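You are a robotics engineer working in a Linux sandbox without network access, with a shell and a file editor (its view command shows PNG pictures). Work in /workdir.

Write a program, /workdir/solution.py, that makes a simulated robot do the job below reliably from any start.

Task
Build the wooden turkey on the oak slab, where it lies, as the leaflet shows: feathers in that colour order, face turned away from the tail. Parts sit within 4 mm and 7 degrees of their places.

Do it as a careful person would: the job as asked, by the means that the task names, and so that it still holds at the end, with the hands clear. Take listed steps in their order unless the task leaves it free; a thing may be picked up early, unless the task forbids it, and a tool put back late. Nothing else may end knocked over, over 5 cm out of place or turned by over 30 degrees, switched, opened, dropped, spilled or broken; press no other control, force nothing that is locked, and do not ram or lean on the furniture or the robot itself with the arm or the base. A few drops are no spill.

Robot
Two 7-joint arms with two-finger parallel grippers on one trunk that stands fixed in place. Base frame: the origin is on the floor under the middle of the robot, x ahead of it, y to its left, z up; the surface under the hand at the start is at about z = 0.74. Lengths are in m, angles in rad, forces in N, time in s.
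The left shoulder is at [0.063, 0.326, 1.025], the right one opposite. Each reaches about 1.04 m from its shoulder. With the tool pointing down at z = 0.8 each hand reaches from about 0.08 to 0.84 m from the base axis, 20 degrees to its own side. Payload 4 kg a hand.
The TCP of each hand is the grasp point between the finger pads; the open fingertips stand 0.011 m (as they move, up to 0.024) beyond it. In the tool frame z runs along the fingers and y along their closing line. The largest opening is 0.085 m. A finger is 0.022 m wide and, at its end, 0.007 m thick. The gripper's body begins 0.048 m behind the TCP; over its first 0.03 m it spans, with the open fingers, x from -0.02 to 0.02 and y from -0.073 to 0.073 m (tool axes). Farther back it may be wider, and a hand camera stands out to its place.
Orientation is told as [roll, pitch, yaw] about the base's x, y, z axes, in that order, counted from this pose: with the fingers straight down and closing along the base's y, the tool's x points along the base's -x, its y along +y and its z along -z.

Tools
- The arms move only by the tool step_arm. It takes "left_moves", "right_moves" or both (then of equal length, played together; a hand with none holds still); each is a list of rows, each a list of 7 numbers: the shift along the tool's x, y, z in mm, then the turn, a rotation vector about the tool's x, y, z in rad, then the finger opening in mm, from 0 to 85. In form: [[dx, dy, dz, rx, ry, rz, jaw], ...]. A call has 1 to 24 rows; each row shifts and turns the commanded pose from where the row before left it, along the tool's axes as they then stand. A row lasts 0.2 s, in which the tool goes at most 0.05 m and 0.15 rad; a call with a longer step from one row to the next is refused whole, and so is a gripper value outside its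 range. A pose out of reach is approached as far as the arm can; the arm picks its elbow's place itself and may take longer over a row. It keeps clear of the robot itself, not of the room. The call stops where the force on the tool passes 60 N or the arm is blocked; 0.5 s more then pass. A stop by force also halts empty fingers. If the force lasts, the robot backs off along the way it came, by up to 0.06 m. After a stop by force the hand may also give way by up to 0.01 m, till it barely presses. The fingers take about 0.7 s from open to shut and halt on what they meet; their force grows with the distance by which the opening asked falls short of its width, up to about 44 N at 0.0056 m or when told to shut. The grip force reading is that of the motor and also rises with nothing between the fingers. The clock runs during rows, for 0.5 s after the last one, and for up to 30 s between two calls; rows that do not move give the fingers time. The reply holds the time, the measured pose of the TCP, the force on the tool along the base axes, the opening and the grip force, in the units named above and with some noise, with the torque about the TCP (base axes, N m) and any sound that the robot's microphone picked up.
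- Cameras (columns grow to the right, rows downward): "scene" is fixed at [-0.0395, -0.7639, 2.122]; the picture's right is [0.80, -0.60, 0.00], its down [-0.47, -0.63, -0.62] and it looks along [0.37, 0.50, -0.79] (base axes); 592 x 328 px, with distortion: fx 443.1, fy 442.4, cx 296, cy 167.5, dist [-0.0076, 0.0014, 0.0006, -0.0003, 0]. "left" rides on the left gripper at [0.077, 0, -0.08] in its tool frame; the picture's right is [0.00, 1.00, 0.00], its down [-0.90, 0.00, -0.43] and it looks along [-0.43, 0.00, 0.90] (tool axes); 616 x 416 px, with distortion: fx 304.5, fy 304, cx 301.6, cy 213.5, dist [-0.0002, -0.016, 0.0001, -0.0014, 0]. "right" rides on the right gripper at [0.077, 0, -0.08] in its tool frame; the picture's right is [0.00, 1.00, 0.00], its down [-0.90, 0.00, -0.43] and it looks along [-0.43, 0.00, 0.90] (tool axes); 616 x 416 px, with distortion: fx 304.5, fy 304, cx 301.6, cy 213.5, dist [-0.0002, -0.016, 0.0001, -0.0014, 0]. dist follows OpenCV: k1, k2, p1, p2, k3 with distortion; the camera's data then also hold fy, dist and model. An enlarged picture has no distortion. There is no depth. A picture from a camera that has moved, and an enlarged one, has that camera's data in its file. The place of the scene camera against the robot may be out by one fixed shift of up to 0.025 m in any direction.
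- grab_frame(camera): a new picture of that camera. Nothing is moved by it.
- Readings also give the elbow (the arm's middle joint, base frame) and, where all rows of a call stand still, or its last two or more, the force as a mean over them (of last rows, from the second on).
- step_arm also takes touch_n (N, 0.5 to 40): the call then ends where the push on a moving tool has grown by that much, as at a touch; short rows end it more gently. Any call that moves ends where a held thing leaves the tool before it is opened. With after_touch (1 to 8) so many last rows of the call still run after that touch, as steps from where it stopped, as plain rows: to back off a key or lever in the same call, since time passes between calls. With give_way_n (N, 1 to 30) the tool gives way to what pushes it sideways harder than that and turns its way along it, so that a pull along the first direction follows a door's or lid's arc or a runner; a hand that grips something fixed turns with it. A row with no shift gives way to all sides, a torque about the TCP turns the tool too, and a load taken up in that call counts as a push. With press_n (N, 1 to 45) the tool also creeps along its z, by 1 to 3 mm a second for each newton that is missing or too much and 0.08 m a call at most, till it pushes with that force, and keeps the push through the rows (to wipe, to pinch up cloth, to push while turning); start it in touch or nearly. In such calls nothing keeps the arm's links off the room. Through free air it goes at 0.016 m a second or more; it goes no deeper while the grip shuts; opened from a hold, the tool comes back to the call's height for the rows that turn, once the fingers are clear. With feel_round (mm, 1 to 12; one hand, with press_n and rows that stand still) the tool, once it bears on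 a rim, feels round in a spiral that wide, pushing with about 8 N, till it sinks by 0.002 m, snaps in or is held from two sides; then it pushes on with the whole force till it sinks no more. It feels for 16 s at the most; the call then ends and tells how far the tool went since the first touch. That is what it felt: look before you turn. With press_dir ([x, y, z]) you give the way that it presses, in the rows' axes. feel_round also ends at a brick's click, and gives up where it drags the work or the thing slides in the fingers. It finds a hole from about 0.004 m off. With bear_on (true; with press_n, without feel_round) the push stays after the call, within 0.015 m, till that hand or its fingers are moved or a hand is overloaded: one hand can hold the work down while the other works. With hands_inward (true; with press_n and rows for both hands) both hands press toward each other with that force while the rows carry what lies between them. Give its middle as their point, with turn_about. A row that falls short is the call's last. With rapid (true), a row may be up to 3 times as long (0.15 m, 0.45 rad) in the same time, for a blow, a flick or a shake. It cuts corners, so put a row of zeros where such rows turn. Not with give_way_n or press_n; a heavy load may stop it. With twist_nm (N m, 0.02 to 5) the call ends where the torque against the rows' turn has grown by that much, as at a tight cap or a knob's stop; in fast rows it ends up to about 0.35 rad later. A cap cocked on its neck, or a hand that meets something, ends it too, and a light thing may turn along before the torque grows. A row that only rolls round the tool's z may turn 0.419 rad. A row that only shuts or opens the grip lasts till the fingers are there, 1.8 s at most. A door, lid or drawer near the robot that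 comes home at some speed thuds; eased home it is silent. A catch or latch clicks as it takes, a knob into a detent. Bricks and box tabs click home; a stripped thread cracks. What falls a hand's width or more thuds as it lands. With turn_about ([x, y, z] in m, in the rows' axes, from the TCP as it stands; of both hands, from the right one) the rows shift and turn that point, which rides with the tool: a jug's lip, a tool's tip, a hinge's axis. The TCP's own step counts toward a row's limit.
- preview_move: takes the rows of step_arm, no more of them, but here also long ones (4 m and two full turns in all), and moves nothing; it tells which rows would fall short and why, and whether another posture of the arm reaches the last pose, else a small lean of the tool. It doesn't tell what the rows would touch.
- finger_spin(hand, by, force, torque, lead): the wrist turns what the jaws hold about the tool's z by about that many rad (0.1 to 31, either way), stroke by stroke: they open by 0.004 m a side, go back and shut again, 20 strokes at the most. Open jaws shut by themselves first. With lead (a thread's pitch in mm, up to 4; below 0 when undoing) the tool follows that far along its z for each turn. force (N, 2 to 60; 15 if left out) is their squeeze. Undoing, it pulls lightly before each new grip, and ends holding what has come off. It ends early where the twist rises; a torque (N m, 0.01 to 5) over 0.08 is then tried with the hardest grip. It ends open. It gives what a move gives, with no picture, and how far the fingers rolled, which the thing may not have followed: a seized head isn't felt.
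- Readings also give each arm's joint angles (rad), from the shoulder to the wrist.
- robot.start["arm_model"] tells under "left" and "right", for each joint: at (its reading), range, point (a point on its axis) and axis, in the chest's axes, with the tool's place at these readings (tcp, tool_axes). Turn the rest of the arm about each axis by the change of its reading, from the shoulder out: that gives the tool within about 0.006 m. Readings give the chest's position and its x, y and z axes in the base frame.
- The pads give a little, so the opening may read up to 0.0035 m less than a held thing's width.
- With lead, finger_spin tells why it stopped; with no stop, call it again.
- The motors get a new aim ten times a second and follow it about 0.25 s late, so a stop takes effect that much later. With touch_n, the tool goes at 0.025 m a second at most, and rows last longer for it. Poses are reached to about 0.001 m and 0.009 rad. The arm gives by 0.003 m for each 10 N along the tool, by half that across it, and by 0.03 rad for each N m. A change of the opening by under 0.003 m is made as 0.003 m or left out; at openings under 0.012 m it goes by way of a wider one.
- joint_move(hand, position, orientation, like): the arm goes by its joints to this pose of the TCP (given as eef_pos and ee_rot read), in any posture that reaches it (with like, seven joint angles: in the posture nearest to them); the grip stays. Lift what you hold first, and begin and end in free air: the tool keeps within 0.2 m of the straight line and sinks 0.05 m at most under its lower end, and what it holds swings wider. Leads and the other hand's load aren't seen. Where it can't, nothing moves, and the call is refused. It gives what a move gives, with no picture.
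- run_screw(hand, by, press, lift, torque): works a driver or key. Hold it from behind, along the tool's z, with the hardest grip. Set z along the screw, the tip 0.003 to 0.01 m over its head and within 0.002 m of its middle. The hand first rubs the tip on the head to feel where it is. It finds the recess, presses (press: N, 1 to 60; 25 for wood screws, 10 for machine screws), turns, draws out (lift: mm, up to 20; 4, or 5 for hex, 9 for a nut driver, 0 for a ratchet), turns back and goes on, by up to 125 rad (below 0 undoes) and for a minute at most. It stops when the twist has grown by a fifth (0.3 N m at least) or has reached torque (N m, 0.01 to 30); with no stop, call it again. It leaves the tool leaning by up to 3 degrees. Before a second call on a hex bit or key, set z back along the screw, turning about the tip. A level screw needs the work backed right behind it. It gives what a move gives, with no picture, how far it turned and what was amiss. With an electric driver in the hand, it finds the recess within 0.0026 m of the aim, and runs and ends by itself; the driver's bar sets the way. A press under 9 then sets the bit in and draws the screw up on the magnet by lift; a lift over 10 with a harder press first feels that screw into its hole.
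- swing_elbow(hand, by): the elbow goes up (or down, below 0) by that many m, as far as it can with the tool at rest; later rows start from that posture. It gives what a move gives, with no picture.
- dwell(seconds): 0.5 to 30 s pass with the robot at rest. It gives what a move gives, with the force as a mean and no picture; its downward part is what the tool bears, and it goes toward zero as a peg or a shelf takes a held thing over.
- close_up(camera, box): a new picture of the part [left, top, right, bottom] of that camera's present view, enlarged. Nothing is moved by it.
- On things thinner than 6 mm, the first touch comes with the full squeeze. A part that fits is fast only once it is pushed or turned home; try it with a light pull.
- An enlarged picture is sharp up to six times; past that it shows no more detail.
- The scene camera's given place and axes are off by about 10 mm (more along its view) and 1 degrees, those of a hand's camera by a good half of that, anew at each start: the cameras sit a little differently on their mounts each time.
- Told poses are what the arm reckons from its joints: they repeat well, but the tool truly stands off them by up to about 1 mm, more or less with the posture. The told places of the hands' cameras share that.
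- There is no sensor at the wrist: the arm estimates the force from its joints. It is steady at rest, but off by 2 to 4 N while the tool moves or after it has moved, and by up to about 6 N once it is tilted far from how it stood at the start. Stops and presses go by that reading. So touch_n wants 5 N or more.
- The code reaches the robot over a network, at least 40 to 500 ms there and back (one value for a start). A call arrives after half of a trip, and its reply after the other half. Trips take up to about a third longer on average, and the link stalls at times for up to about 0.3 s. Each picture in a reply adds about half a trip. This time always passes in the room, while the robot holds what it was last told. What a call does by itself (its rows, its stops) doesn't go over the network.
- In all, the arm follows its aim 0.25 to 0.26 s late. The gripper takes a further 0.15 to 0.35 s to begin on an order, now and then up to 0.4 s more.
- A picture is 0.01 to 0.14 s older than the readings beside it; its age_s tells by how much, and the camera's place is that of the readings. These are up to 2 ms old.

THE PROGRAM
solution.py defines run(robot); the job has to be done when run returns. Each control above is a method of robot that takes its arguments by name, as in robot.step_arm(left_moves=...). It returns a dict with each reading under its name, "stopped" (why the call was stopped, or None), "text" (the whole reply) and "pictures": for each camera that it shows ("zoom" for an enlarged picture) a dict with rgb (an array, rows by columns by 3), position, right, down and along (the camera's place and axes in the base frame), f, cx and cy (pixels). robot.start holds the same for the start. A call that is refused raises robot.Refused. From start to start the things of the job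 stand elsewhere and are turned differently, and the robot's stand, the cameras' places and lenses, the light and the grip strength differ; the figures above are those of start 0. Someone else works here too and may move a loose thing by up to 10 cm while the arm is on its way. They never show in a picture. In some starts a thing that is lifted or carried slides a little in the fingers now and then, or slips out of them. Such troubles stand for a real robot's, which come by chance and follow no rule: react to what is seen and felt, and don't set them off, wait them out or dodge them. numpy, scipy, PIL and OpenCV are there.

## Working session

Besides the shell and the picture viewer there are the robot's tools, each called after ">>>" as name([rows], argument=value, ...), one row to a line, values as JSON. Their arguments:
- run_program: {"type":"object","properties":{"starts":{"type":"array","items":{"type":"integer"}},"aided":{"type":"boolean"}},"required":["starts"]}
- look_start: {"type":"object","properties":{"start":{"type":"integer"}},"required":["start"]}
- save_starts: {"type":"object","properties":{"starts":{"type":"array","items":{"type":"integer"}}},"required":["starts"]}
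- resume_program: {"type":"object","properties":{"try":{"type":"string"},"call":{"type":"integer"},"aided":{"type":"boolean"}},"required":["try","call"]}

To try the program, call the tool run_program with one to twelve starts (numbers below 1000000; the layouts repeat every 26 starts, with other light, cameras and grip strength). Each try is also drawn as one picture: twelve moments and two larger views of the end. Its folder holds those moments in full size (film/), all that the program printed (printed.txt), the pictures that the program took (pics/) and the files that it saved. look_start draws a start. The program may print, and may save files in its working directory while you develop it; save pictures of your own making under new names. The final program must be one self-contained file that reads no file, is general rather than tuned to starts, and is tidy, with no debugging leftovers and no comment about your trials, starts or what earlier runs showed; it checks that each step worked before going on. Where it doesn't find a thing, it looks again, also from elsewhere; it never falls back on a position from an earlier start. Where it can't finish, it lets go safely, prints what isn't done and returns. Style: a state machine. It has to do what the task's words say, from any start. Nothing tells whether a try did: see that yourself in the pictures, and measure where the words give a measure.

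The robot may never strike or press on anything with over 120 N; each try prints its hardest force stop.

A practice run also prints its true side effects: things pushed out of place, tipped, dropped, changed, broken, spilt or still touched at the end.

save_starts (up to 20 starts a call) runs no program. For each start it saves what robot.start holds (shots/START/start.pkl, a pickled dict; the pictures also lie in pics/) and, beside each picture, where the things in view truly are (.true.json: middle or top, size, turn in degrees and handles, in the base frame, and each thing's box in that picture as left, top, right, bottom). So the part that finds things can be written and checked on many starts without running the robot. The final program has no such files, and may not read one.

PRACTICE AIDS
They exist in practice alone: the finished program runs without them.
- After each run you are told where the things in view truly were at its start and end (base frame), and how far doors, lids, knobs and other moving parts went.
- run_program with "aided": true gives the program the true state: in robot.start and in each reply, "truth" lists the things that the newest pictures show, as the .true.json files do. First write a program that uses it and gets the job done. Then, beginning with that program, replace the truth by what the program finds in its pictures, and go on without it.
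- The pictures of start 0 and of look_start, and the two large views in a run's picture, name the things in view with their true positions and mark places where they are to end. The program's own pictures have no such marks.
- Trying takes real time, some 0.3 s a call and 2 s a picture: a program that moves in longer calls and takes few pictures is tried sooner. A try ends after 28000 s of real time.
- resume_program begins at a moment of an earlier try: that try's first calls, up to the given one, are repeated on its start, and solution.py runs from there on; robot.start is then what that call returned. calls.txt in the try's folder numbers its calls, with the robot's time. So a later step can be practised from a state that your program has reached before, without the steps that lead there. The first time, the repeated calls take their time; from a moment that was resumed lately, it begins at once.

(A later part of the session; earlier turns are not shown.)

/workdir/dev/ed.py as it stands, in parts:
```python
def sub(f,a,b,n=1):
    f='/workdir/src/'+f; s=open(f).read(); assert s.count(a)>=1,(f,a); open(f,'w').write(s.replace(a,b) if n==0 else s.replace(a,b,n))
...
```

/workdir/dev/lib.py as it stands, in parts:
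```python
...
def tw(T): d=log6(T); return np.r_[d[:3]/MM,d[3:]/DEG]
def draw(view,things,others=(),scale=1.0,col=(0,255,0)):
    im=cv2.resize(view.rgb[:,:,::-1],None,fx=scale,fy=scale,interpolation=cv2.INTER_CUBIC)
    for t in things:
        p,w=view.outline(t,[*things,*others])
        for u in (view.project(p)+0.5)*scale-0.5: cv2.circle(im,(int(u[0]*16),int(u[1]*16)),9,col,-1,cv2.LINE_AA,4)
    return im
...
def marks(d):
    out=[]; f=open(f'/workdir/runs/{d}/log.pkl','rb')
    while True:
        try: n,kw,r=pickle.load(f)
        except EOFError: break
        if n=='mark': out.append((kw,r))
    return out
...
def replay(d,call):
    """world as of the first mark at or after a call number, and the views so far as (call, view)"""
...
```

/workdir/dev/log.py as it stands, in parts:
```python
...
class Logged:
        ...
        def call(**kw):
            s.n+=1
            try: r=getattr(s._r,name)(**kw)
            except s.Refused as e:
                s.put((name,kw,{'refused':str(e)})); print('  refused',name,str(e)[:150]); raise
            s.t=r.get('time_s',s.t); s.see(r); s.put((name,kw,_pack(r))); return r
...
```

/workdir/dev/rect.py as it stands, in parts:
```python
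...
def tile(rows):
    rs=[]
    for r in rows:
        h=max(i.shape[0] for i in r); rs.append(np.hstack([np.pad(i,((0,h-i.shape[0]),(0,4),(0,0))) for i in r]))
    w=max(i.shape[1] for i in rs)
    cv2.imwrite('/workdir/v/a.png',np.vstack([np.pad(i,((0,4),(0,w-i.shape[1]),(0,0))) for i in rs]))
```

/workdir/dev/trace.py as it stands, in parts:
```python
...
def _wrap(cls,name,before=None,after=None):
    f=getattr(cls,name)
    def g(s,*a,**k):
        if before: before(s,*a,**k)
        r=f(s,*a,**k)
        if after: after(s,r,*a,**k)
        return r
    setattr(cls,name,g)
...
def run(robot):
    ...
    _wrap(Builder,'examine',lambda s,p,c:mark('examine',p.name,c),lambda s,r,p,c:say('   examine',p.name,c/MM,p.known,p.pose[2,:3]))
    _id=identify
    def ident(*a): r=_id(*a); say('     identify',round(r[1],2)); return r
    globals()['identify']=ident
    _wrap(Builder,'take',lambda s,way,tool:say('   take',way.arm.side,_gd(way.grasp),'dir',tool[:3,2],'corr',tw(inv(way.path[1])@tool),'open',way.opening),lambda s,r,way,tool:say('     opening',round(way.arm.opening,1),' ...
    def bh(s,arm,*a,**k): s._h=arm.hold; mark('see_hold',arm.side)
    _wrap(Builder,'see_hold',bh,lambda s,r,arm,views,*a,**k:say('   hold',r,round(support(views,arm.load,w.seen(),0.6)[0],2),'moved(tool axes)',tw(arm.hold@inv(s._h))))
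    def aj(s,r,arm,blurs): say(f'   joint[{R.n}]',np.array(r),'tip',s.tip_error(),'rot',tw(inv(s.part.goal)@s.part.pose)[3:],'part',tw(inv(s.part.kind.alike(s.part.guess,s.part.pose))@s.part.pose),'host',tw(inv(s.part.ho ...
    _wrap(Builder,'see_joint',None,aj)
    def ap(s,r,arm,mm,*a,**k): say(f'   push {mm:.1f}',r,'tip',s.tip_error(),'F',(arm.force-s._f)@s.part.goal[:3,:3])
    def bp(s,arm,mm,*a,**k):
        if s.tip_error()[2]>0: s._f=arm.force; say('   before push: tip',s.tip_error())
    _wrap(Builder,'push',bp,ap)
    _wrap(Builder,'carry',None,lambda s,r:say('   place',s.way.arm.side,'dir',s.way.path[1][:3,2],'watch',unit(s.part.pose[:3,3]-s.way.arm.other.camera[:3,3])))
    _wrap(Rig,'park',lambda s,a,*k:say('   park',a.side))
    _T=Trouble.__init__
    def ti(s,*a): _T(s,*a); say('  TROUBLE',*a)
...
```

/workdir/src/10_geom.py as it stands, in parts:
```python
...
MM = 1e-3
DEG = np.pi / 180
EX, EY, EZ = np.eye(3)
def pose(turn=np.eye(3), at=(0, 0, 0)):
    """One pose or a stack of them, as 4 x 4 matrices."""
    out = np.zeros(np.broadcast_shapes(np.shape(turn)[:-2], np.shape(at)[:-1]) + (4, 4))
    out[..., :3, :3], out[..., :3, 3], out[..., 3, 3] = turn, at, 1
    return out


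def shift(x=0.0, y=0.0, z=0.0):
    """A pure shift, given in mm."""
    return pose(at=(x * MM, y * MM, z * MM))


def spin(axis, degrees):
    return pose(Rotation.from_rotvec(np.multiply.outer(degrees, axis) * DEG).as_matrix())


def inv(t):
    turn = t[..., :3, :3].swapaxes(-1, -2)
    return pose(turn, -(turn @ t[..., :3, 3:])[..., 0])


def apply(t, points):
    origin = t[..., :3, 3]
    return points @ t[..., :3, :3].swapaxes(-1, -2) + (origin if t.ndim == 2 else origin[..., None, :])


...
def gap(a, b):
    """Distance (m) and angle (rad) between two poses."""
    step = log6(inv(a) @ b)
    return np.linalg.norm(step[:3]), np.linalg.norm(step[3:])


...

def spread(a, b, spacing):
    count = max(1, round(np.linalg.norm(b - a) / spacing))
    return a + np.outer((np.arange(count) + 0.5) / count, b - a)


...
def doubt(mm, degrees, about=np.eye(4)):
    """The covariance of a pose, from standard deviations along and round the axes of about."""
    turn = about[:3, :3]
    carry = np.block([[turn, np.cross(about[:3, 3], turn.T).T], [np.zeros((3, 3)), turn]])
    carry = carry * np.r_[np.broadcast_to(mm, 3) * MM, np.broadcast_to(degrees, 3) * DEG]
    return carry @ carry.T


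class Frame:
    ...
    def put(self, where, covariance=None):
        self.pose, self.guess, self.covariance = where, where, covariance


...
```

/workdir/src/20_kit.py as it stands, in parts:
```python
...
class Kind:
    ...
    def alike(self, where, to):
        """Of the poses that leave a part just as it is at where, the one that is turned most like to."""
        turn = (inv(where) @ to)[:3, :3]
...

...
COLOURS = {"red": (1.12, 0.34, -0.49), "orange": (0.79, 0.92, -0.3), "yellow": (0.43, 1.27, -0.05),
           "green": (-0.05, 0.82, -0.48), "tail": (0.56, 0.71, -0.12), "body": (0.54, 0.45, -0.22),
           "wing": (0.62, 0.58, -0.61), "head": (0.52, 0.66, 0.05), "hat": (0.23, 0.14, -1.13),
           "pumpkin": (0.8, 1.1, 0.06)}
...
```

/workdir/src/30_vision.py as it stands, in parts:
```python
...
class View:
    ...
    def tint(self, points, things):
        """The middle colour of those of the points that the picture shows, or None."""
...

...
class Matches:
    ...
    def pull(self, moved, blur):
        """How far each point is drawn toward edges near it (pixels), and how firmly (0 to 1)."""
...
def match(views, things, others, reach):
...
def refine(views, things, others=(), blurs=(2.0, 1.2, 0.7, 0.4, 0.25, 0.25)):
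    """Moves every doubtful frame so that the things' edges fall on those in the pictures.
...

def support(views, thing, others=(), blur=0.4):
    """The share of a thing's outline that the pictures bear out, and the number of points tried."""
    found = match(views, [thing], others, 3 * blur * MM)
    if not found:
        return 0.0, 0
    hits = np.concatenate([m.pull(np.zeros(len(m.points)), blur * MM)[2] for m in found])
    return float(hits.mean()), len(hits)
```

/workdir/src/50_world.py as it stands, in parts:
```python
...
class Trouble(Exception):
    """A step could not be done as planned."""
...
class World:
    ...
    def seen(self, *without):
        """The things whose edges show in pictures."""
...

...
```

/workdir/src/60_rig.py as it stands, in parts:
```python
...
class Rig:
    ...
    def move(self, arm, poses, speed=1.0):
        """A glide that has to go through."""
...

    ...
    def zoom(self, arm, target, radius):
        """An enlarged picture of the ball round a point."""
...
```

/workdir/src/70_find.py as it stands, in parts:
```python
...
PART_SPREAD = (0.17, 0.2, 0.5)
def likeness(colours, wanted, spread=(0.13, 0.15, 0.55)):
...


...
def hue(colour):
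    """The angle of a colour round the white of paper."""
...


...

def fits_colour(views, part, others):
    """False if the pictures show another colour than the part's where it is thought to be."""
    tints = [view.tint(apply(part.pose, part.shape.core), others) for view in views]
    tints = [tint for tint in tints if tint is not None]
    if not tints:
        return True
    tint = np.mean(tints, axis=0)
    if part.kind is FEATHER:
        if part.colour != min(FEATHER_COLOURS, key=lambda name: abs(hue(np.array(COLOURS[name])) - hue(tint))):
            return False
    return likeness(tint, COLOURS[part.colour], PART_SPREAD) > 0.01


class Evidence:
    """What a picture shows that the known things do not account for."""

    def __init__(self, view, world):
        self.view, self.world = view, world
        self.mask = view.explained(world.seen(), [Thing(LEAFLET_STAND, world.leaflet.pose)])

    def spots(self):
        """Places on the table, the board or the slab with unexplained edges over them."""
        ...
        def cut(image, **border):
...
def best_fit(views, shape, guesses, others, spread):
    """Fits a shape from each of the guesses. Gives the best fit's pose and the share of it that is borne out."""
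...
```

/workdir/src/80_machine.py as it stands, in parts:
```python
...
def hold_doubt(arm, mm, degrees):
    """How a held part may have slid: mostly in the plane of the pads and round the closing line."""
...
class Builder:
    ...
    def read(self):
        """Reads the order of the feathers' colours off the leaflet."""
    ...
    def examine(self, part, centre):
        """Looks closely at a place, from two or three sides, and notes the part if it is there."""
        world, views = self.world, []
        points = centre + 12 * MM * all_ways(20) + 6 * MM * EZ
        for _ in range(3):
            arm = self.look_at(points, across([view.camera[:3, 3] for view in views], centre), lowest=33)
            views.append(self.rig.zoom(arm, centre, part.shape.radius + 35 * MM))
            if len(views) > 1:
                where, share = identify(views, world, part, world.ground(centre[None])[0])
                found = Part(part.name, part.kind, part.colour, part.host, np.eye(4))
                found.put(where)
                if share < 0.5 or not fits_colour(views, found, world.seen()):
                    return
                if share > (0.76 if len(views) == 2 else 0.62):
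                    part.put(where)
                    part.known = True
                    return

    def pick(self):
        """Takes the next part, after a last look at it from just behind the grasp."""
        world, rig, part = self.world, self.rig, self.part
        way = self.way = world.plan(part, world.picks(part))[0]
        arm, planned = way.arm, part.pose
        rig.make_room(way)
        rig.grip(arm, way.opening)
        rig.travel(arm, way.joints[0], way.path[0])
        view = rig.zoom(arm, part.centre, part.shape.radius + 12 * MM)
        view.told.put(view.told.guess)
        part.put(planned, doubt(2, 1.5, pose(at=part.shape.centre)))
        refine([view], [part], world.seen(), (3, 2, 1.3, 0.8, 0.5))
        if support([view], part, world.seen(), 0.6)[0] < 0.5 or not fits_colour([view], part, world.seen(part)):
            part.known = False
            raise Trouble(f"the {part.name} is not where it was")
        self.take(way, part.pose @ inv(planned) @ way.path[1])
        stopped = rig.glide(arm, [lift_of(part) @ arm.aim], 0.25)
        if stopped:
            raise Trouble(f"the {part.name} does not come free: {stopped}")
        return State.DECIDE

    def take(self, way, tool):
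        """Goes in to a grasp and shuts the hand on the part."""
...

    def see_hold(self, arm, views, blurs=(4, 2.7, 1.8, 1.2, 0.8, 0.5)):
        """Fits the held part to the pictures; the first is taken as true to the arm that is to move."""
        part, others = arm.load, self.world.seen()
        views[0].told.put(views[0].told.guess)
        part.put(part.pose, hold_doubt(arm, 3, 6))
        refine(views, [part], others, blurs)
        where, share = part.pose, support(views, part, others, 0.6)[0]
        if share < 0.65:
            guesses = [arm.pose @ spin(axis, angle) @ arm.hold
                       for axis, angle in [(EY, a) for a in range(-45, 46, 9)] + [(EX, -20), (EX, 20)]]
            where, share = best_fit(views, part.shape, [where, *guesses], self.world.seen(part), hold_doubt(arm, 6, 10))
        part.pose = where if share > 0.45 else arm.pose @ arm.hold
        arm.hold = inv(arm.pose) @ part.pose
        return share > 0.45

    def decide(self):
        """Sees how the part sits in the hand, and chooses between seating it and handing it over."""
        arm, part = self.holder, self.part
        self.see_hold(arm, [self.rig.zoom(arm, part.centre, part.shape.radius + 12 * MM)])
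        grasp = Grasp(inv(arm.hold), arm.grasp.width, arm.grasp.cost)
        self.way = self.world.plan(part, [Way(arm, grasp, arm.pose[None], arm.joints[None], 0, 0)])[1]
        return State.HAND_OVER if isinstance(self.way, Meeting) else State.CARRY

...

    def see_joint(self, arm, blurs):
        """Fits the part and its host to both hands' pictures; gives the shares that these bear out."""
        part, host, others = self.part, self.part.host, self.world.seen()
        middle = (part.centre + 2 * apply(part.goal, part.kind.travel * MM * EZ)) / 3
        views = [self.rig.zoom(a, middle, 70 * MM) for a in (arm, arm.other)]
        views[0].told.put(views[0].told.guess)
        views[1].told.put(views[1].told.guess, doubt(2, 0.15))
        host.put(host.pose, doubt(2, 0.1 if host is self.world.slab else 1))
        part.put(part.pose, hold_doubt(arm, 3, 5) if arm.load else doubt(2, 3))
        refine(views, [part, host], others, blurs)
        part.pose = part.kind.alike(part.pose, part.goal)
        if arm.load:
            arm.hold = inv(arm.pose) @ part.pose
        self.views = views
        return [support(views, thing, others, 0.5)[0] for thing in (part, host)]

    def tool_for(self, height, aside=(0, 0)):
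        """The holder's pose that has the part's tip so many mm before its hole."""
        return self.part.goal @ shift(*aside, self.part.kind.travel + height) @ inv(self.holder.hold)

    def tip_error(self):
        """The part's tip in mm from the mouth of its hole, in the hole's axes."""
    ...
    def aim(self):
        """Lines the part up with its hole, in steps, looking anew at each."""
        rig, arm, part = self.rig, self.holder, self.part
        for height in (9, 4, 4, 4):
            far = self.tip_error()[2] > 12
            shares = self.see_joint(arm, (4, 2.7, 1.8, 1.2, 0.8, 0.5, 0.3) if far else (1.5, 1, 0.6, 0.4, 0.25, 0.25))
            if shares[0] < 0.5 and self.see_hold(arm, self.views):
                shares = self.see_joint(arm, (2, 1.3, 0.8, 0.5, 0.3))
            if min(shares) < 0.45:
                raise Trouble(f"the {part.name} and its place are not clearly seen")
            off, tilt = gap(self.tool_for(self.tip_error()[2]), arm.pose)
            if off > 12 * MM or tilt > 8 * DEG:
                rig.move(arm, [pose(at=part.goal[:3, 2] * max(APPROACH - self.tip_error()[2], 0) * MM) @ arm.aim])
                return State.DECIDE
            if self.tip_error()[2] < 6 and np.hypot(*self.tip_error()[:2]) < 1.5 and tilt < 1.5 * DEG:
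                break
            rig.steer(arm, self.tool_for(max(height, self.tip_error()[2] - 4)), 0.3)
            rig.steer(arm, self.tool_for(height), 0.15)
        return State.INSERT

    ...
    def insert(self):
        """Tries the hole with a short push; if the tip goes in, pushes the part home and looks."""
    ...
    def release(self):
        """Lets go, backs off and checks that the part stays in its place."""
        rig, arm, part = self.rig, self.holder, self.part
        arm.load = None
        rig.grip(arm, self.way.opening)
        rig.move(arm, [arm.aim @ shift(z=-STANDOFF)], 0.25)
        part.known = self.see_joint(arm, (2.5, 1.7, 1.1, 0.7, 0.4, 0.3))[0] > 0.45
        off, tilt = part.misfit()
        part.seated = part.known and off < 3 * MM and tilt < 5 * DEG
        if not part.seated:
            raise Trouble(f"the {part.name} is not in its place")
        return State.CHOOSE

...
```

>>> run_program(starts=[0,4,5], aided=true)

```text
start 0: the program ran to its end; ended at 230 s after 90 calls; force stops 0; side effects: none; picture: runs/011_start0/film.png
truly, at the start (base frame, m): tail holder middle [0.75, -0.235, 0.807], turned -90.0 degrees; red feather middle [0.533, 0.315, 0.804], turned -90.0 degrees; orange feather middle [0.653, 0.195, 0.804], turned -90.0 degrees; yellow feather middle [0.533, 0.255, 0.804], turned -90.0 degrees; green feather middle [0.653, 0.315, 0.804], turned -90.0 degrees; yellow feather middle [0.653, 0.375, 0.804], turned -90.0 degrees; orange feather middle [0.533, 0.195, 0.804], turned -90.0 degrees; red feather middle [0.653, 0.255, 0.804], turned -90.0 degrees; turkey body middle [0.576, -0.275, 0.777], turned -173.0 degrees; turkey wing middle [0.645, -0.21, 0.789], turned -90.0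 degrees; turkey wing middle [0.645, -0.275, 0.789], turned -90.0 degrees; turkey head middle [0.653, -0.142, 0.758], turned 87.0 degrees; turkey hat middle [0.766, 0.073, 0.762], turned 152.0 degrees; wooden pumpkin middle [0.73, -0.085, 0.768], turned 104.0 degrees; oak slab middle [0.59, 0.025, 0.771], turned -90.0 degrees; turkey board middle [0.635, 0.025, 0.753], turned -90.0 degrees
truly, at the end (base frame, m): tail holder middle [0.63, 0.025, 0.821], turned -90.0 degrees; red feather middle [0.533, 0.315, 0.804], turned -90.0 degrees; orange feather middle [0.653, 0.195, 0.804], turned -90.0 degrees; yellow feather middle [0.533, 0.255, 0.804], turned -90.0 degrees; green feather middle [0.653, 0.315, 0.804], turned -90.0 degrees; yellow feather middle [0.653, 0.375, 0.804], turned -90.0 degrees; orange feather middle [0.533, 0.195, 0.804], turned -90.0 degrees; red feather middle [0.653, 0.255, 0.804], turned -90.0 degrees; turkey body middle [0.576, -0.275, 0.777], turned -173.0 degrees; turkey wing middle [0.645, -0.21, 0.789], turned -90.0 degrees; turkey wing middle [0.645, -0.275, 0.789], turned -90.0 degrees; turkey head middle [0.653, -0.142, 0.758], turned 87.0 degrees; turkey hat middle [0.766, 0.073, 0.762], turned 152.0 degrees; wooden pumpkin middle [0.73, -0.085, 0.768], turned 104.0 degrees; oak slab middle [0.59, 0.025, 0.771], turned -90.0 degrees; turkey board middle [0.635, 0.025, 0.753], turned -90.0 degrees
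pick: the red feather is not where it was
seated 1 sim 229 calls 90 wall 231 cpu 68

start 4: the program ran to its end; ended at 178 s after 79 calls; force stops 0; side effects: none; picture: runs/011_start4/film.png
truly, at the start (base frame, m): tail holder middle [0.75, -0.135, 0.807], turned -90.0 degrees; red feather middle [0.533, 0.415, 0.804], turned -90.0 degrees; orange feather middle [0.653, 0.295, 0.804], turned -90.0 degrees; yellow feather middle [0.533, 0.355, 0.804], turned -90.0 degrees; green feather middle [0.653, 0.415, 0.804], turned -90.0 degrees; yellow feather middle [0.653, 0.475, 0.804], turned -90.0 degrees; orange feather middle [0.533, 0.295, 0.804], turned -90.0 degrees; red feather middle [0.653, 0.355, 0.804], turned -90.0 degrees; turkey body middle [0.582, -0.099, 0.796], turned 51.0 degrees; turkey wing middle [0.645, -0.11, 0.789], turned -90.0 degrees; turkey wing middle [0.645, -0.175, 0.789], turned -90.0 degrees; turkey head middle [0.795, -0.048, 0.757], turned -98.0 degrees; turkey hat middle [0.741, 0.231, 0.762], turned -61.0 degrees; wooden pumpkin middle [0.728, 0.117, 0.768], turned 129.0 degrees; oak slab middle [0.59, 0.125, 0.771], turned -90.0 degrees
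truly, at the end (base frame, m): tail holder middle [0.63, 0.125, 0.821], turned -90.0 degrees; red feather middle [0.533, 0.415, 0.804], turned -90.0 degrees; orange feather middle [0.653, 0.295, 0.804], turned -90.0 degrees; yellow feather middle [0.533, 0.355, 0.804], turned -90.0 degrees; green feather middle [0.653, 0.415, 0.804], turned -90.0 degrees; yellow feather middle [0.653, 0.475, 0.804], turned -90.0 degrees; orange feather middle [0.533, 0.295, 0.804], turned -90.0 degrees; red feather middle [0.653, 0.355, 0.804], turned -90.0 degrees; turkey body middle [0.582, -0.099, 0.796], turned 51.0 degrees; turkey wing middle [0.645, -0.11, 0.789], turned -90.0 degrees; turkey wing middle [0.645, -0.175, 0.789], turned -90.0 degrees; turkey head middle [0.795, -0.048, 0.757], turned -98.0 degrees; turkey hat middle [0.741, 0.231, 0.762], turned -61.0 degrees; wooden pumpkin middle [0.728, 0.117, 0.768], turned 129.0 degrees; oak slab middle [0.59, 0.125, 0.771], turned -90.0 degrees; turkey board middle [0.635, 0.125, 0.753], turned -90.0 degrees
pick: the red feather is not where it was
seated 1 sim 177 calls 79 wall 163 cpu 38

start 5: the program ran to its end; ended at 190 s after 82 calls; force stops 0; side effects: none; picture: runs/011_start5/film.png
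truly, at the start (base frame, m): tail holder middle [0.75, -0.235, 0.807], turned -90.0 degrees; red feather middle [0.533, 0.315, 0.804], turned -90.0 degrees; orange feather middle [0.653, 0.195, 0.804], turned -90.0 degrees; yellow feather middle [0.533, 0.255, 0.804], turned -90.0 degrees; green feather middle [0.653, 0.315, 0.804], turned -90.0 degrees; yellow feather middle [0.653, 0.375, 0.804], turned -90.0 degrees; orange feather middle [0.533, 0.195, 0.804], turned -90.0 degrees; red feather middle [0.653, 0.255, 0.804], turned -90.0 degrees; turkey body middle [0.363, -0.134, 0.788], turned -97.0 degrees; turkey wing middle [0.645, -0.21, 0.789], turned -90.0 degrees; turkey wing middle [0.645, -0.275, 0.789], turned -90.0 degrees; turkey head middle [0.689, -0.183, 0.762], turned 108.0 degrees; turkey hat middle [0.737, 0.131, 0.762], turned 81.0 degrees; wooden pumpkin middle [0.737, -0.024, 0.768], turned 29.0 degrees; oak slab middle [0.59, 0.025, 0.771], turned -90.0 degrees; turkey board middle [0.635, 0.025, 0.753], turned -90.0 degrees
truly, at the end (base frame, m): red feather middle [0.533, 0.315, 0.804], turned -90.0 degrees; orange feather middle [0.653, 0.195, 0.804], turned -90.0 degrees; yellow feather middle [0.533, 0.255, 0.804], turned -90.0 degrees; green feather middle [0.653, 0.315, 0.804], turned -90.0 degrees; yellow feather middle [0.653, 0.375, 0.804], turned -90.0 degrees; orange feather middle [0.533, 0.195, 0.804], turned -90.0 degrees; red feather middle [0.653, 0.255, 0.804], turned -90.0 degrees; turkey body middle [0.363, -0.134, 0.788], turned -97.0 degrees; turkey hat middle [0.737, 0.131, 0.762], turned 81.0 degrees; wooden pumpkin middle [0.737, -0.024, 0.768], turned 29.0 degrees; oak slab middle [0.59, 0.025, 0.771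], turned -90.0 degrees; turkey board middle [0.635, 0.025, 0.753], turned -90.0 degrees
pick: the red feather is not where it was
seated 1 sim 190 calls 82 wall 181 cpu 51
```

```bash
cd /workdir; cat runs/011_start0/trace.txt; sed -n '/PICK tail/,$p' runs/011_start4/trace.txt;  sed -n '/PICK tail/,$p' runs/011_start5/trace.txt
```

```text
[0|0s] SURVEY None
   park right
[12|33s] READ None
[15|38s] SORT None
[18|45s] CHOOSE None
[18|45s] LOCATE None
     identify 0.93
   examine head [ 654.09 -146.53  771.33] True [ 0.82 -0.54  0.2 ]
     identify 0.85
   examine pumpkin [730.04 -85.44 766.7 ] True [-0. -0.  1.]
     identify 0.96
   examine hat [760.4   61.59 774.45] True [-0.  0.  1.]
   park left
   park right
   park left
     identify 0.0
   examine body [ 746.62 -194.42  808.63] False [0. 0. 1.]
     identify 0.43
   examine body [ 649.64 -208.5   794.63] False [0. 0. 1.]
     identify 0.83
   examine body [ 590.18 -263.57  808.7 ] True [ 0.97  0.26 -0.03]
[50|153s] CHOOSE None
[50|153s] PICK tail
   take right w20 c0.3 at[  0.   -26.46 102.53] z[ 0.    0.5  -0.87] dir [ 0.    0.5  -0.87] corr [ 0.45 -0.68 -0.73 -0.13  0.08 -0.06] open 44
     opening 20.0 F [ 2.3  0.8 -1.9] err [-0.41 -0.08  0.08 -0.08  0.27 -0.02]
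[58|174s] DECIDE tail
   hold True 0.98 moved(tool axes) [-0.56  0.01 -0.16 -0.07 -0.03 -0.02]
[59|174s] CARRY tail
   place right dir [ 0.    0.5  -0.86] watch [-0.33 -0.87 -0.37]
[62|189s] AIM tail
   joint[64] [0.87 0.94] tip [ 0.33 -1.21 21.65] rot [-0.74  0.35  0.08] part [-0.83 -0.75  0.15 -0.65  0.41  0.27] host [-0.57 -0.11  0.43]
   joint[68] [0.89 0.93] tip [1.22 1.18 9.94] rot [ 0.06 -0.46  0.01] part [ 0.35  0.49  0.66  0.29 -0.35 -0.16] host [-0.11  0.15  0.01]
   joint[72] [0.91 0.93] tip [0.42 0.35 3.15] rot [ 0.37 -0.16  0.06] part [ 0.93  0.17 -0.21  0.15 -0.09 -0.  ] host [ 0.2  -0.29 -0.13]
[72|197s] INSERT tail
   before push: tip [0.62 0.04 0.77]
   push 5.3 None tip [ 0.52  0.04 -4.43] F [ 0.5 -0.   1.3]
   push 10.6 None tip [  0.62   0.14 -14.73] F [-0.1  0.2  1.7]
   push 3.5 None tip [  0.82   0.24 -15.88] F [0.1 0.2 5.3]
   joint[82] [0.96 0.92] tip [  0.62   0.82 -16.39] rot [ 0.45 -0.3   0.  ] part [-0.22  0.71 -0.3   0.34 -0.16 -0.06] host [-0.02  0.12  0.19]
[82|210s] RELEASE tail
   joint[86] [0.96 0.91] tip [  0.48   0.27 -16.55] rot [ 0.14 -0.06 -0.04] part [-0.32 -0.42 -0.3  -0.35  0.23 -0.05] host [-0.18  0.13 -0.15]
[86|215s] CHOOSE tail
[86|215s] PICK red feather
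   park left
  TROUBLE the red feather is not where it was
[90|229s] RECOVER red feather
[39|105s] PICK tail
   take right w20 c0.3 at[  0.    26.46 102.53] z[ 0.   -0.5  -0.87] dir [-0.    0.5  -0.86] corr [-0.22 -0.03 -0.12 -0.   -0.21 -0.12] open 44
     opening 19.9 F [-1.1 -2.8 -1.5] err [-0.52 -0.02 -0.77  0.02  0.09  0.31]
[47|125s] DECIDE tail
   hold True 0.75 moved(tool axes) [ 1.47 -0.41 -2.14  1.57  1.65  0.56]
[48|125s] CARRY tail
   place right dir [-0.03  0.52 -0.85] watch [ 0.79 -0.23 -0.57]
[50|134s] AIM tail
   joint[52] [0.89 0.94] tip [-2.19  5.03 20.68] rot [1.26 1.29 0.88] part [-3.23  4.77  0.13  1.27  1.34  1.08] host [-0.13 -0.53  0.14]
   joint[56] [0.88 0.94] tip [ 0.41 -0.08  8.18] rot [0.12 0.05 0.2 ] part [ 0.05  0.47  0.51  0.29 -0.01  0.14] host [0.27 0.35 0.06]
   joint[60] [0.89 0.94] tip [0.25 0.09 3.64] rot [-0.07 -0.04 -0.3 ] part [ 0.58 -0.19 -0.95 -0.23 -0.01  0.05] host [ 0.27 -0.31 -0.11]
[60|141s] INSERT tail
   before push: tip [-0.19 -0.51  0.93]
   push 5.4 None tip [-0.12 -0.5  -4.37] F [-0.  -0.5 -0.3]
   push 10.6 None tip [ -0.23  -0.28 -14.87] F [ 1.  -1.4 -1.2]
   push 3.3 None tip [ -0.01  -0.18 -17.07] F [ 0.6 -2.   1.9]
   joint[70] [0.93 0.94] tip [ -0.13  -0.24 -16.49] rot [ 0.08  0.2  -0.26] part [-0.31  0.12  0.71  0.13 -0.06  0.07] host [-0.18  0.15  0.14]
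[70|153s] RELEASE tail
   joint[74] [0.92 0.95] tip [ -0.13  -0.2  -16.45] rot [ 0.1   0.02 -0.34] part [ 0.15 -0.01  0.09  0.04 -0.19 -0.03] host [ 0.15 -0.08  0.05]
[74|158s] CHOOSE tail
[74|158s] PICK red feather
   park right
  TROUBLE the red feather is not where it was
[79|177s] RECOVER red feather
[40|113s] PICK tail
   take right w20 c0.3 at[  0.    26.46 102.53] z[ 0.   -0.5  -0.87] dir [ 0.    0.5  -0.87] corr [ 0.2  -0.91 -1.68  0.22 -0.01  0.01] open 44
     opening 20.0 F [-1.4 -0.8  1.7] err [ 0.05 -0.05 -0.63  0.04 -0.18  0.01]
[48|133s] DECIDE tail
   hold True 0.72 moved(tool axes) [ 1.99 -1.41 -1.47  1.35  1.97  0.28]
[49|133s] CARRY tail
   park left
   place right dir [-0.02  0.53 -0.85] watch [ 0.79 -0.24 -0.56]
[53|149s] AIM tail
   joint[55] [0.9  0.97] tip [-3.52  6.82 21.66] rot [1.92 1.   1.13] part [-2.37  6.21  0.55  1.8   1.1   0.98] host [ 0.61 -0.37  0.33]
   joint[59] [0.89 0.97] tip [0.22 0.85 8.  ] rot [-0.06 -0.16 -0.23] part [ 0.07 -0.16  0.14  0.06 -0.01 -0.11] host [ 0.11 -0.18  0.08]
   joint[63] [0.91 0.97] tip [ 0.22 -0.71  3.5 ] rot [-0.3  -0.24 -0.  ] part [-0.27  0.17 -0.27 -0.03 -0.06  0.06] host [-0.07  0.   -0.07]
[63|156s] INSERT tail
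   before push: tip [0.24 0.3  1.04]
   push 5.5 None tip [-0.16 -0.41 -5.07] F [-0.3  0.2  0.2]
   push 9.9 None tip [ -0.06  -0.22 -15.37] F [ 0.9 -0.4  0.8]
   push 2.8 None tip [ -0.05  -0.32 -16.16] F [ 0.3 -0.3  0.9]
   joint[73] [0.95 0.96] tip [ -0.05  -0.34 -16.57] rot [0.05 0.02 0.15] part [-0.06  0.16 -0.18  0.02  0.09  0.13] host [-0.06  0.16  0.2 ]
[73|168s] RELEASE tail
   joint[77] [0.96 0.97] tip [  0.33  -0.4  -16.65] rot [-0.01  0.01 -0.36] part [ 0.55 -0.2  -0.03 -0.09 -0.05 -0.49] host [ 0.18 -0.16  0.04]
[77|173s] CHOOSE tail
[77|173s] PICK red feather
   park left
  TROUBLE the red feather is not where it was
[82|190s] RECOVER red feather
```

```bash
cd /workdir/dev; cat > see.py <<'E'
"""see.py run:call[,call] ... : draws the views of these calls with the world as of the next mark"""
from lib import *
ims=[]
for arg in sys.argv[1:]:
    d,cs=arg.split(':')
    for c in map(int,cs.split(',')):
        w,V,S=replay(d,c); v=V[c]; p=w.parts[S['part']] if S['part'] is not None else None
        for k,m in marks(d):
            if k[0]=='joint' and np.allclose(m['parts'][S['part']][2],p.pose) and np.allclose(m['slab'],S['slab']):
                for T in k[2]:
                    if gap(T,v.told.pose)[0]<0.01: v.told.pose=T
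        if p is not None: p.known=True
        im=draw(v,w.seen(),scale=1.0); cv2.putText(im,f'{d} {c} {v.arm.side}',(5,15),0,0.5,(255,255,255)); ims.append(cv2.resize(im,(616,416)))
        if p is not None: print(d,c,support([v],p,w.seen(),0.6),v.tint(apply(p.pose,p.shape.core),w.seen(p)),p.colour)
while len(ims)%3 and len(ims)>3: ims.append(ims[0]*0)
cv2.imwrite('/workdir/v/a.png',np.vstack([np.hstack(ims[i:i+3]) for i in range(0,len(ims),3)]))
E
python3 see.py 011_start0:90 011_start4:79 011_start5:82 011_start4:48,59,60
```

```text
011_start0 90 (0.5896741920745027, 88) [ 0.46  0.36 -0.51] red
011_start4 79 (0.5064581974120286, 112) [ 0.63  0.41 -0.44] red
011_start5 82 (0.6592750621007379, 72) [ 0.43  0.4  -0.53] red
011_start4 48 (0.8530796269571514, 241) [ 0.61  0.79 -0.13] tail
011_start4 59 (0.9661081459168749, 149) [0.58 0.73 0.01] tail
011_start4 60 (0.8938691983655971, 303) [ 0.56  0.71 -0.14] tail
```

View /workdir/v/a.png

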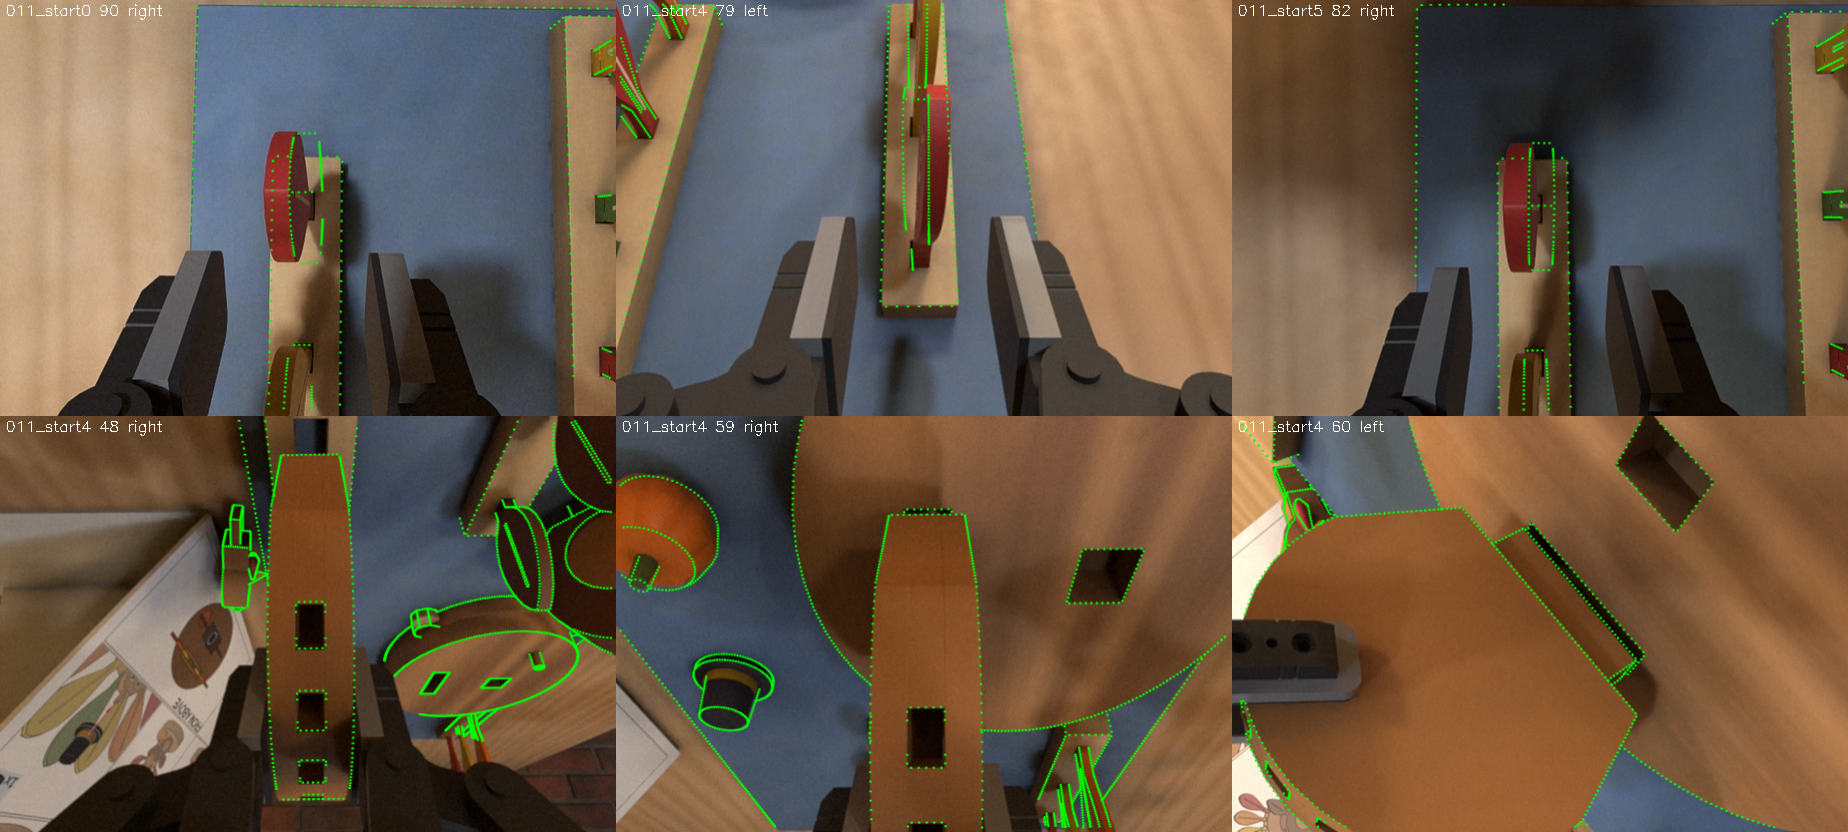

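```bash
cd /workdir; PYTHONPATH=dev python3 - <<'E'
from ed import *
cut('30_vision.py',"def support(",None,'''def support(views, thing, others=(), blur=0.4):
    """The share of a thing's outline that the pictures bear out, and the number of points tried."""
    found = match(views, [thing], others, 3 * blur * MM)
    if not found:
        return 0.0, 0
    hits = np.concatenate([m.pull(np.zeros(len(m.points)), blur * MM)[2] for m in found])
    return float(hits.mean()), len(hits)


def fit(views, things, others, reaches=(1.2, 3, 5), guesses=()):
    """Refines with ever wider searches for edges (mm), then from other guesses at the first thing's pose.

    Keeps the best result, and gives the share of each thing's outline that it bears out.
    """
    frames = [*things, *(view.told for view in views)]
    start, best = [frame.pose for frame in frames], (-np.inf, None)
    for reach, first in [(reach, start[0]) for reach in reaches] + [(2.5, guess) for guess in guesses]:
        for frame, where in zip(frames, [first, *start[1:]]):
            frame.put(where, frame.covariance)
        refine(views, things, others, np.geomspace(reach, 0.3, 4 + int(reach)))
        shares, counts = np.array([support([view], thing, [*things, *others], 0.5)
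                                   for view, thing in product(views, things)]).T
        merit = (shares - 0.45) @ np.sqrt(counts)
        if merit > best[0]:
            best = (merit + 0.15, [frame.pose for frame in frames])
        if (shares[counts > 25] > 0.82).all():
            break
    for frame, where in zip(frames, best[1]):
        frame.pose = where
    return [support(views, thing, [*things, *others], 0.5)[0] for thing in things]

''')
cut('70_find.py',"def fits_colour(","class Evidence",'''def fits_colour(views, part, others, rivals=()):
    """False if the pictures show another colour than the part's, or one more like that of a rival."""
    tints = [view.tint(apply(part.pose, part.shape.core), others) for view in views]
    tints = [tint for tint in tints if tint is not None]
    if not tints:
        return True
    tint = np.mean(tints, axis=0)
    nearest = min([part, *rivals], key=lambda other: abs(hue(np.array(COLOURS[other.colour])) - hue(tint)))
    return nearest is part and likeness(tint, COLOURS[part.colour], PART_SPREAD) > 0.004


''')
sub('80_machine.py',"                if share < 0.5 or not fits_colour(views, found, world.seen()):","                rivals = [other for other in world.parts if other.kind is part.kind and not other.known]\n                if share < 0.5 or not fits_colour(views, found, world.seen(), rivals):")
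cut('80_machine.py',"        view = rig.zoom(arm, part.centre, part.shape.radius + 12 * MM)\n        view.told.put","        self.take(way, part.pose",'''        view = rig.zoom(arm, part.centre, part.shape.radius + 12 * MM)
        view.told.put(view.told.guess)
        upright, foot = planned[2, 2] > 0.99, shift(z=8)
        part.put(planned, doubt(2, 2.5, foot) if upright else doubt(2, 1.5, pose(at=part.shape.centre)))
        leans = [planned @ foot @ spin(EY, angle) @ inv(foot) for angle in (-3, 3) if upright]
        if fit([view], [part], world.seen(), (1.5, 3), leans)[0] < 0.5 or not fits_colour([view], part, world.seen(part)):
            part.known = False
            raise Trouble(f"the {part.name} is not where it was")
        if upright:
            part.pose = pose(at=(part.pose @ foot)[:3, 3]) @ plumb(part.pose) @ inv(foot)
''')
sub('10_geom.py','''def spread(a, b''','''def plumb(t):
    """The turn nearest to that of a pose whose z axis points straight up."""
    return spin(EZ, np.arctan2(t[1, 0] - t[0, 1], t[0, 0] + t[1, 1]) / DEG)


def spread(a, b''')
cut('80_machine.py',"    def see_hold(","    def decide(",'''    def see_hold(self, arm, views):
        """Fits the held part to the pictures; the first is taken as true to the arm that is to move."""
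        part = arm.load
        views[0].told.put(views[0].told.guess)
        part.put(part.pose, hold_doubt(arm, 2, 3))
        share = fit(views, [part], self.world.seen())[0]
        if share < 0.65:
            guesses = [arm.pose @ spin(axis, angle) @ arm.hold
                       for axis, angle in [(EY, a) for a in range(-45, 46, 9)] + [(EX, -20), (EX, 20)]]
            part.pose, share = best_fit(views, part.shape, [part.pose, *guesses], self.world.seen(part),
                                        hold_doubt(arm, 6, 10))
        if share > 0.45:
            arm.hold = inv(arm.pose) @ part.pose
        part.pose = arm.pose @ arm.hold
        return share > 0.45

''')
cut('80_machine.py',"    def see_joint(","    def tool_for(",'''    def see_joint(self, arm):
        """Fits the part and its host to both hands' pictures; gives the shares that these bear out."""
        part, host, others = self.part, self.part.host, self.world.seen()
        middle = (part.centre + 2 * apply(part.goal, part.kind.travel * MM * EZ)) / 3
        views = [self.rig.zoom(a, middle, 70 * MM) for a in (arm, arm.other)]
        views[0].told.put(views[0].told.guess)
        views[1].told.put(views[1].told.guess, doubt(2, 0.15))
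        host.put(host.pose, doubt(2, 0.1 if host is self.world.slab else 1))
        part.put(part.pose, hold_doubt(arm, 3, 5) if arm.load else doubt(2, 3))
        shares = fit(views, [part, host], others)
        if shares[0] < 0.55 and arm.load and self.see_hold(arm, views):
            shares = fit(views, [part, host], others)
        part.pose = part.kind.alike(part.pose, part.goal)
        if arm.load and shares[0] > 0.45:
            arm.hold = inv(arm.pose) @ part.pose
        return shares

''')
cut('80_machine.py',"            far = self.tip_error()[2] > 12","                raise Trouble(f\"the {part.name} and its place","            if min(self.see_joint(arm)) < 0.45:\n")
sub('80_machine.py',"self.see_joint(arm, (2, 1.3, 0.8, 0.5, 0.3))","self.see_joint(arm)")
sub('80_machine.py',"self.see_joint(arm, (2.5, 1.7, 1.1, 0.7, 0.4, 0.3))","self.see_joint(arm)")
E
python3 - <<'E'
s=open('/workdir/dev/trace.py').read()
s=s.replace("def aj(s,r,arm,blurs):","def aj(s,r,arm):").replace("[v.told.pose for v in s.views]","[t.pose for t in s.rig.told.values()]")
s=s.replace("'part',tw(inv(s.part.kind.alike(s.part.guess,s.part.pose))@s.part.pose),'host',tw(inv(s.part.host.guess)@s.part.host.pose)[:3])","'part',tw(inv(s.part.kind.alike(s._p,s.part.pose))@s.part.pose),'host',tw(inv(s._o)@s.part.host.pose)[:3])")
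s=s.replace("_wrap(Builder,'see_joint',None,aj)","def bj(s,arm): s._p,s._o=s.part.pose,s.part.host.pose\n    _wrap(Builder,'see_joint',bj,aj)")
open('/workdir/dev/trace.py','w').write(s)
E
cd dev; cat > /tmp/f1.py <<'E'
import sys; sys.path.insert(0,'/workdir/dev')
from lib import *
ims=[]
for d,c in (('011_start0',90),('011_start4',79),('011_start5',82)):
    w,V,S=replay(d,c); v=V[c]; part=w.parts[S['part']]; part.known=True
    planned=[m for k,m in marks(d) if k[0]=='PICK'][-1]['parts'][S['part']][2]
    v.told.put(v.told.guess); foot=shift(z=8); part.put(planned,doubt(2,2.5,foot)); t=time.time()
    print(fit([v],[part],w.seen(),(1.5,3),[planned@foot@spin(EY,a)@inv(foot) for a in(-3,3)]),tw(inv(planned@foot)@part.pose@foot),fits_colour([v],part,w.seen(part)),v.tint(apply(part.pose,part.shape.core),w.seen(part)),time.time()-t)
    ims.append(cv2.resize(draw(v,w.seen()),(616,416)))
cv2.imwrite('/workdir/v/a.png',np.hstack(ims))
E
python3 /tmp/f1.py
```

```text
[0.9626153834144182] [-0.81 -0.67 -1.19 -0.47 -2.43 -0.11] True [ 0.71  0.2  -0.52] 0.17354393005371094
[0.9716076360845227] [-0.91 -1.85  0.03 -0.54 -2.08 -0.16] True [ 1.04  0.26 -0.59] 0.15799641609191895
[0.9691674029864779] [-0.22 -0.38  0.28  0.09 -2.28 -0.02] True [ 1.08  0.2  -0.49] 0.15643596649169922
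```

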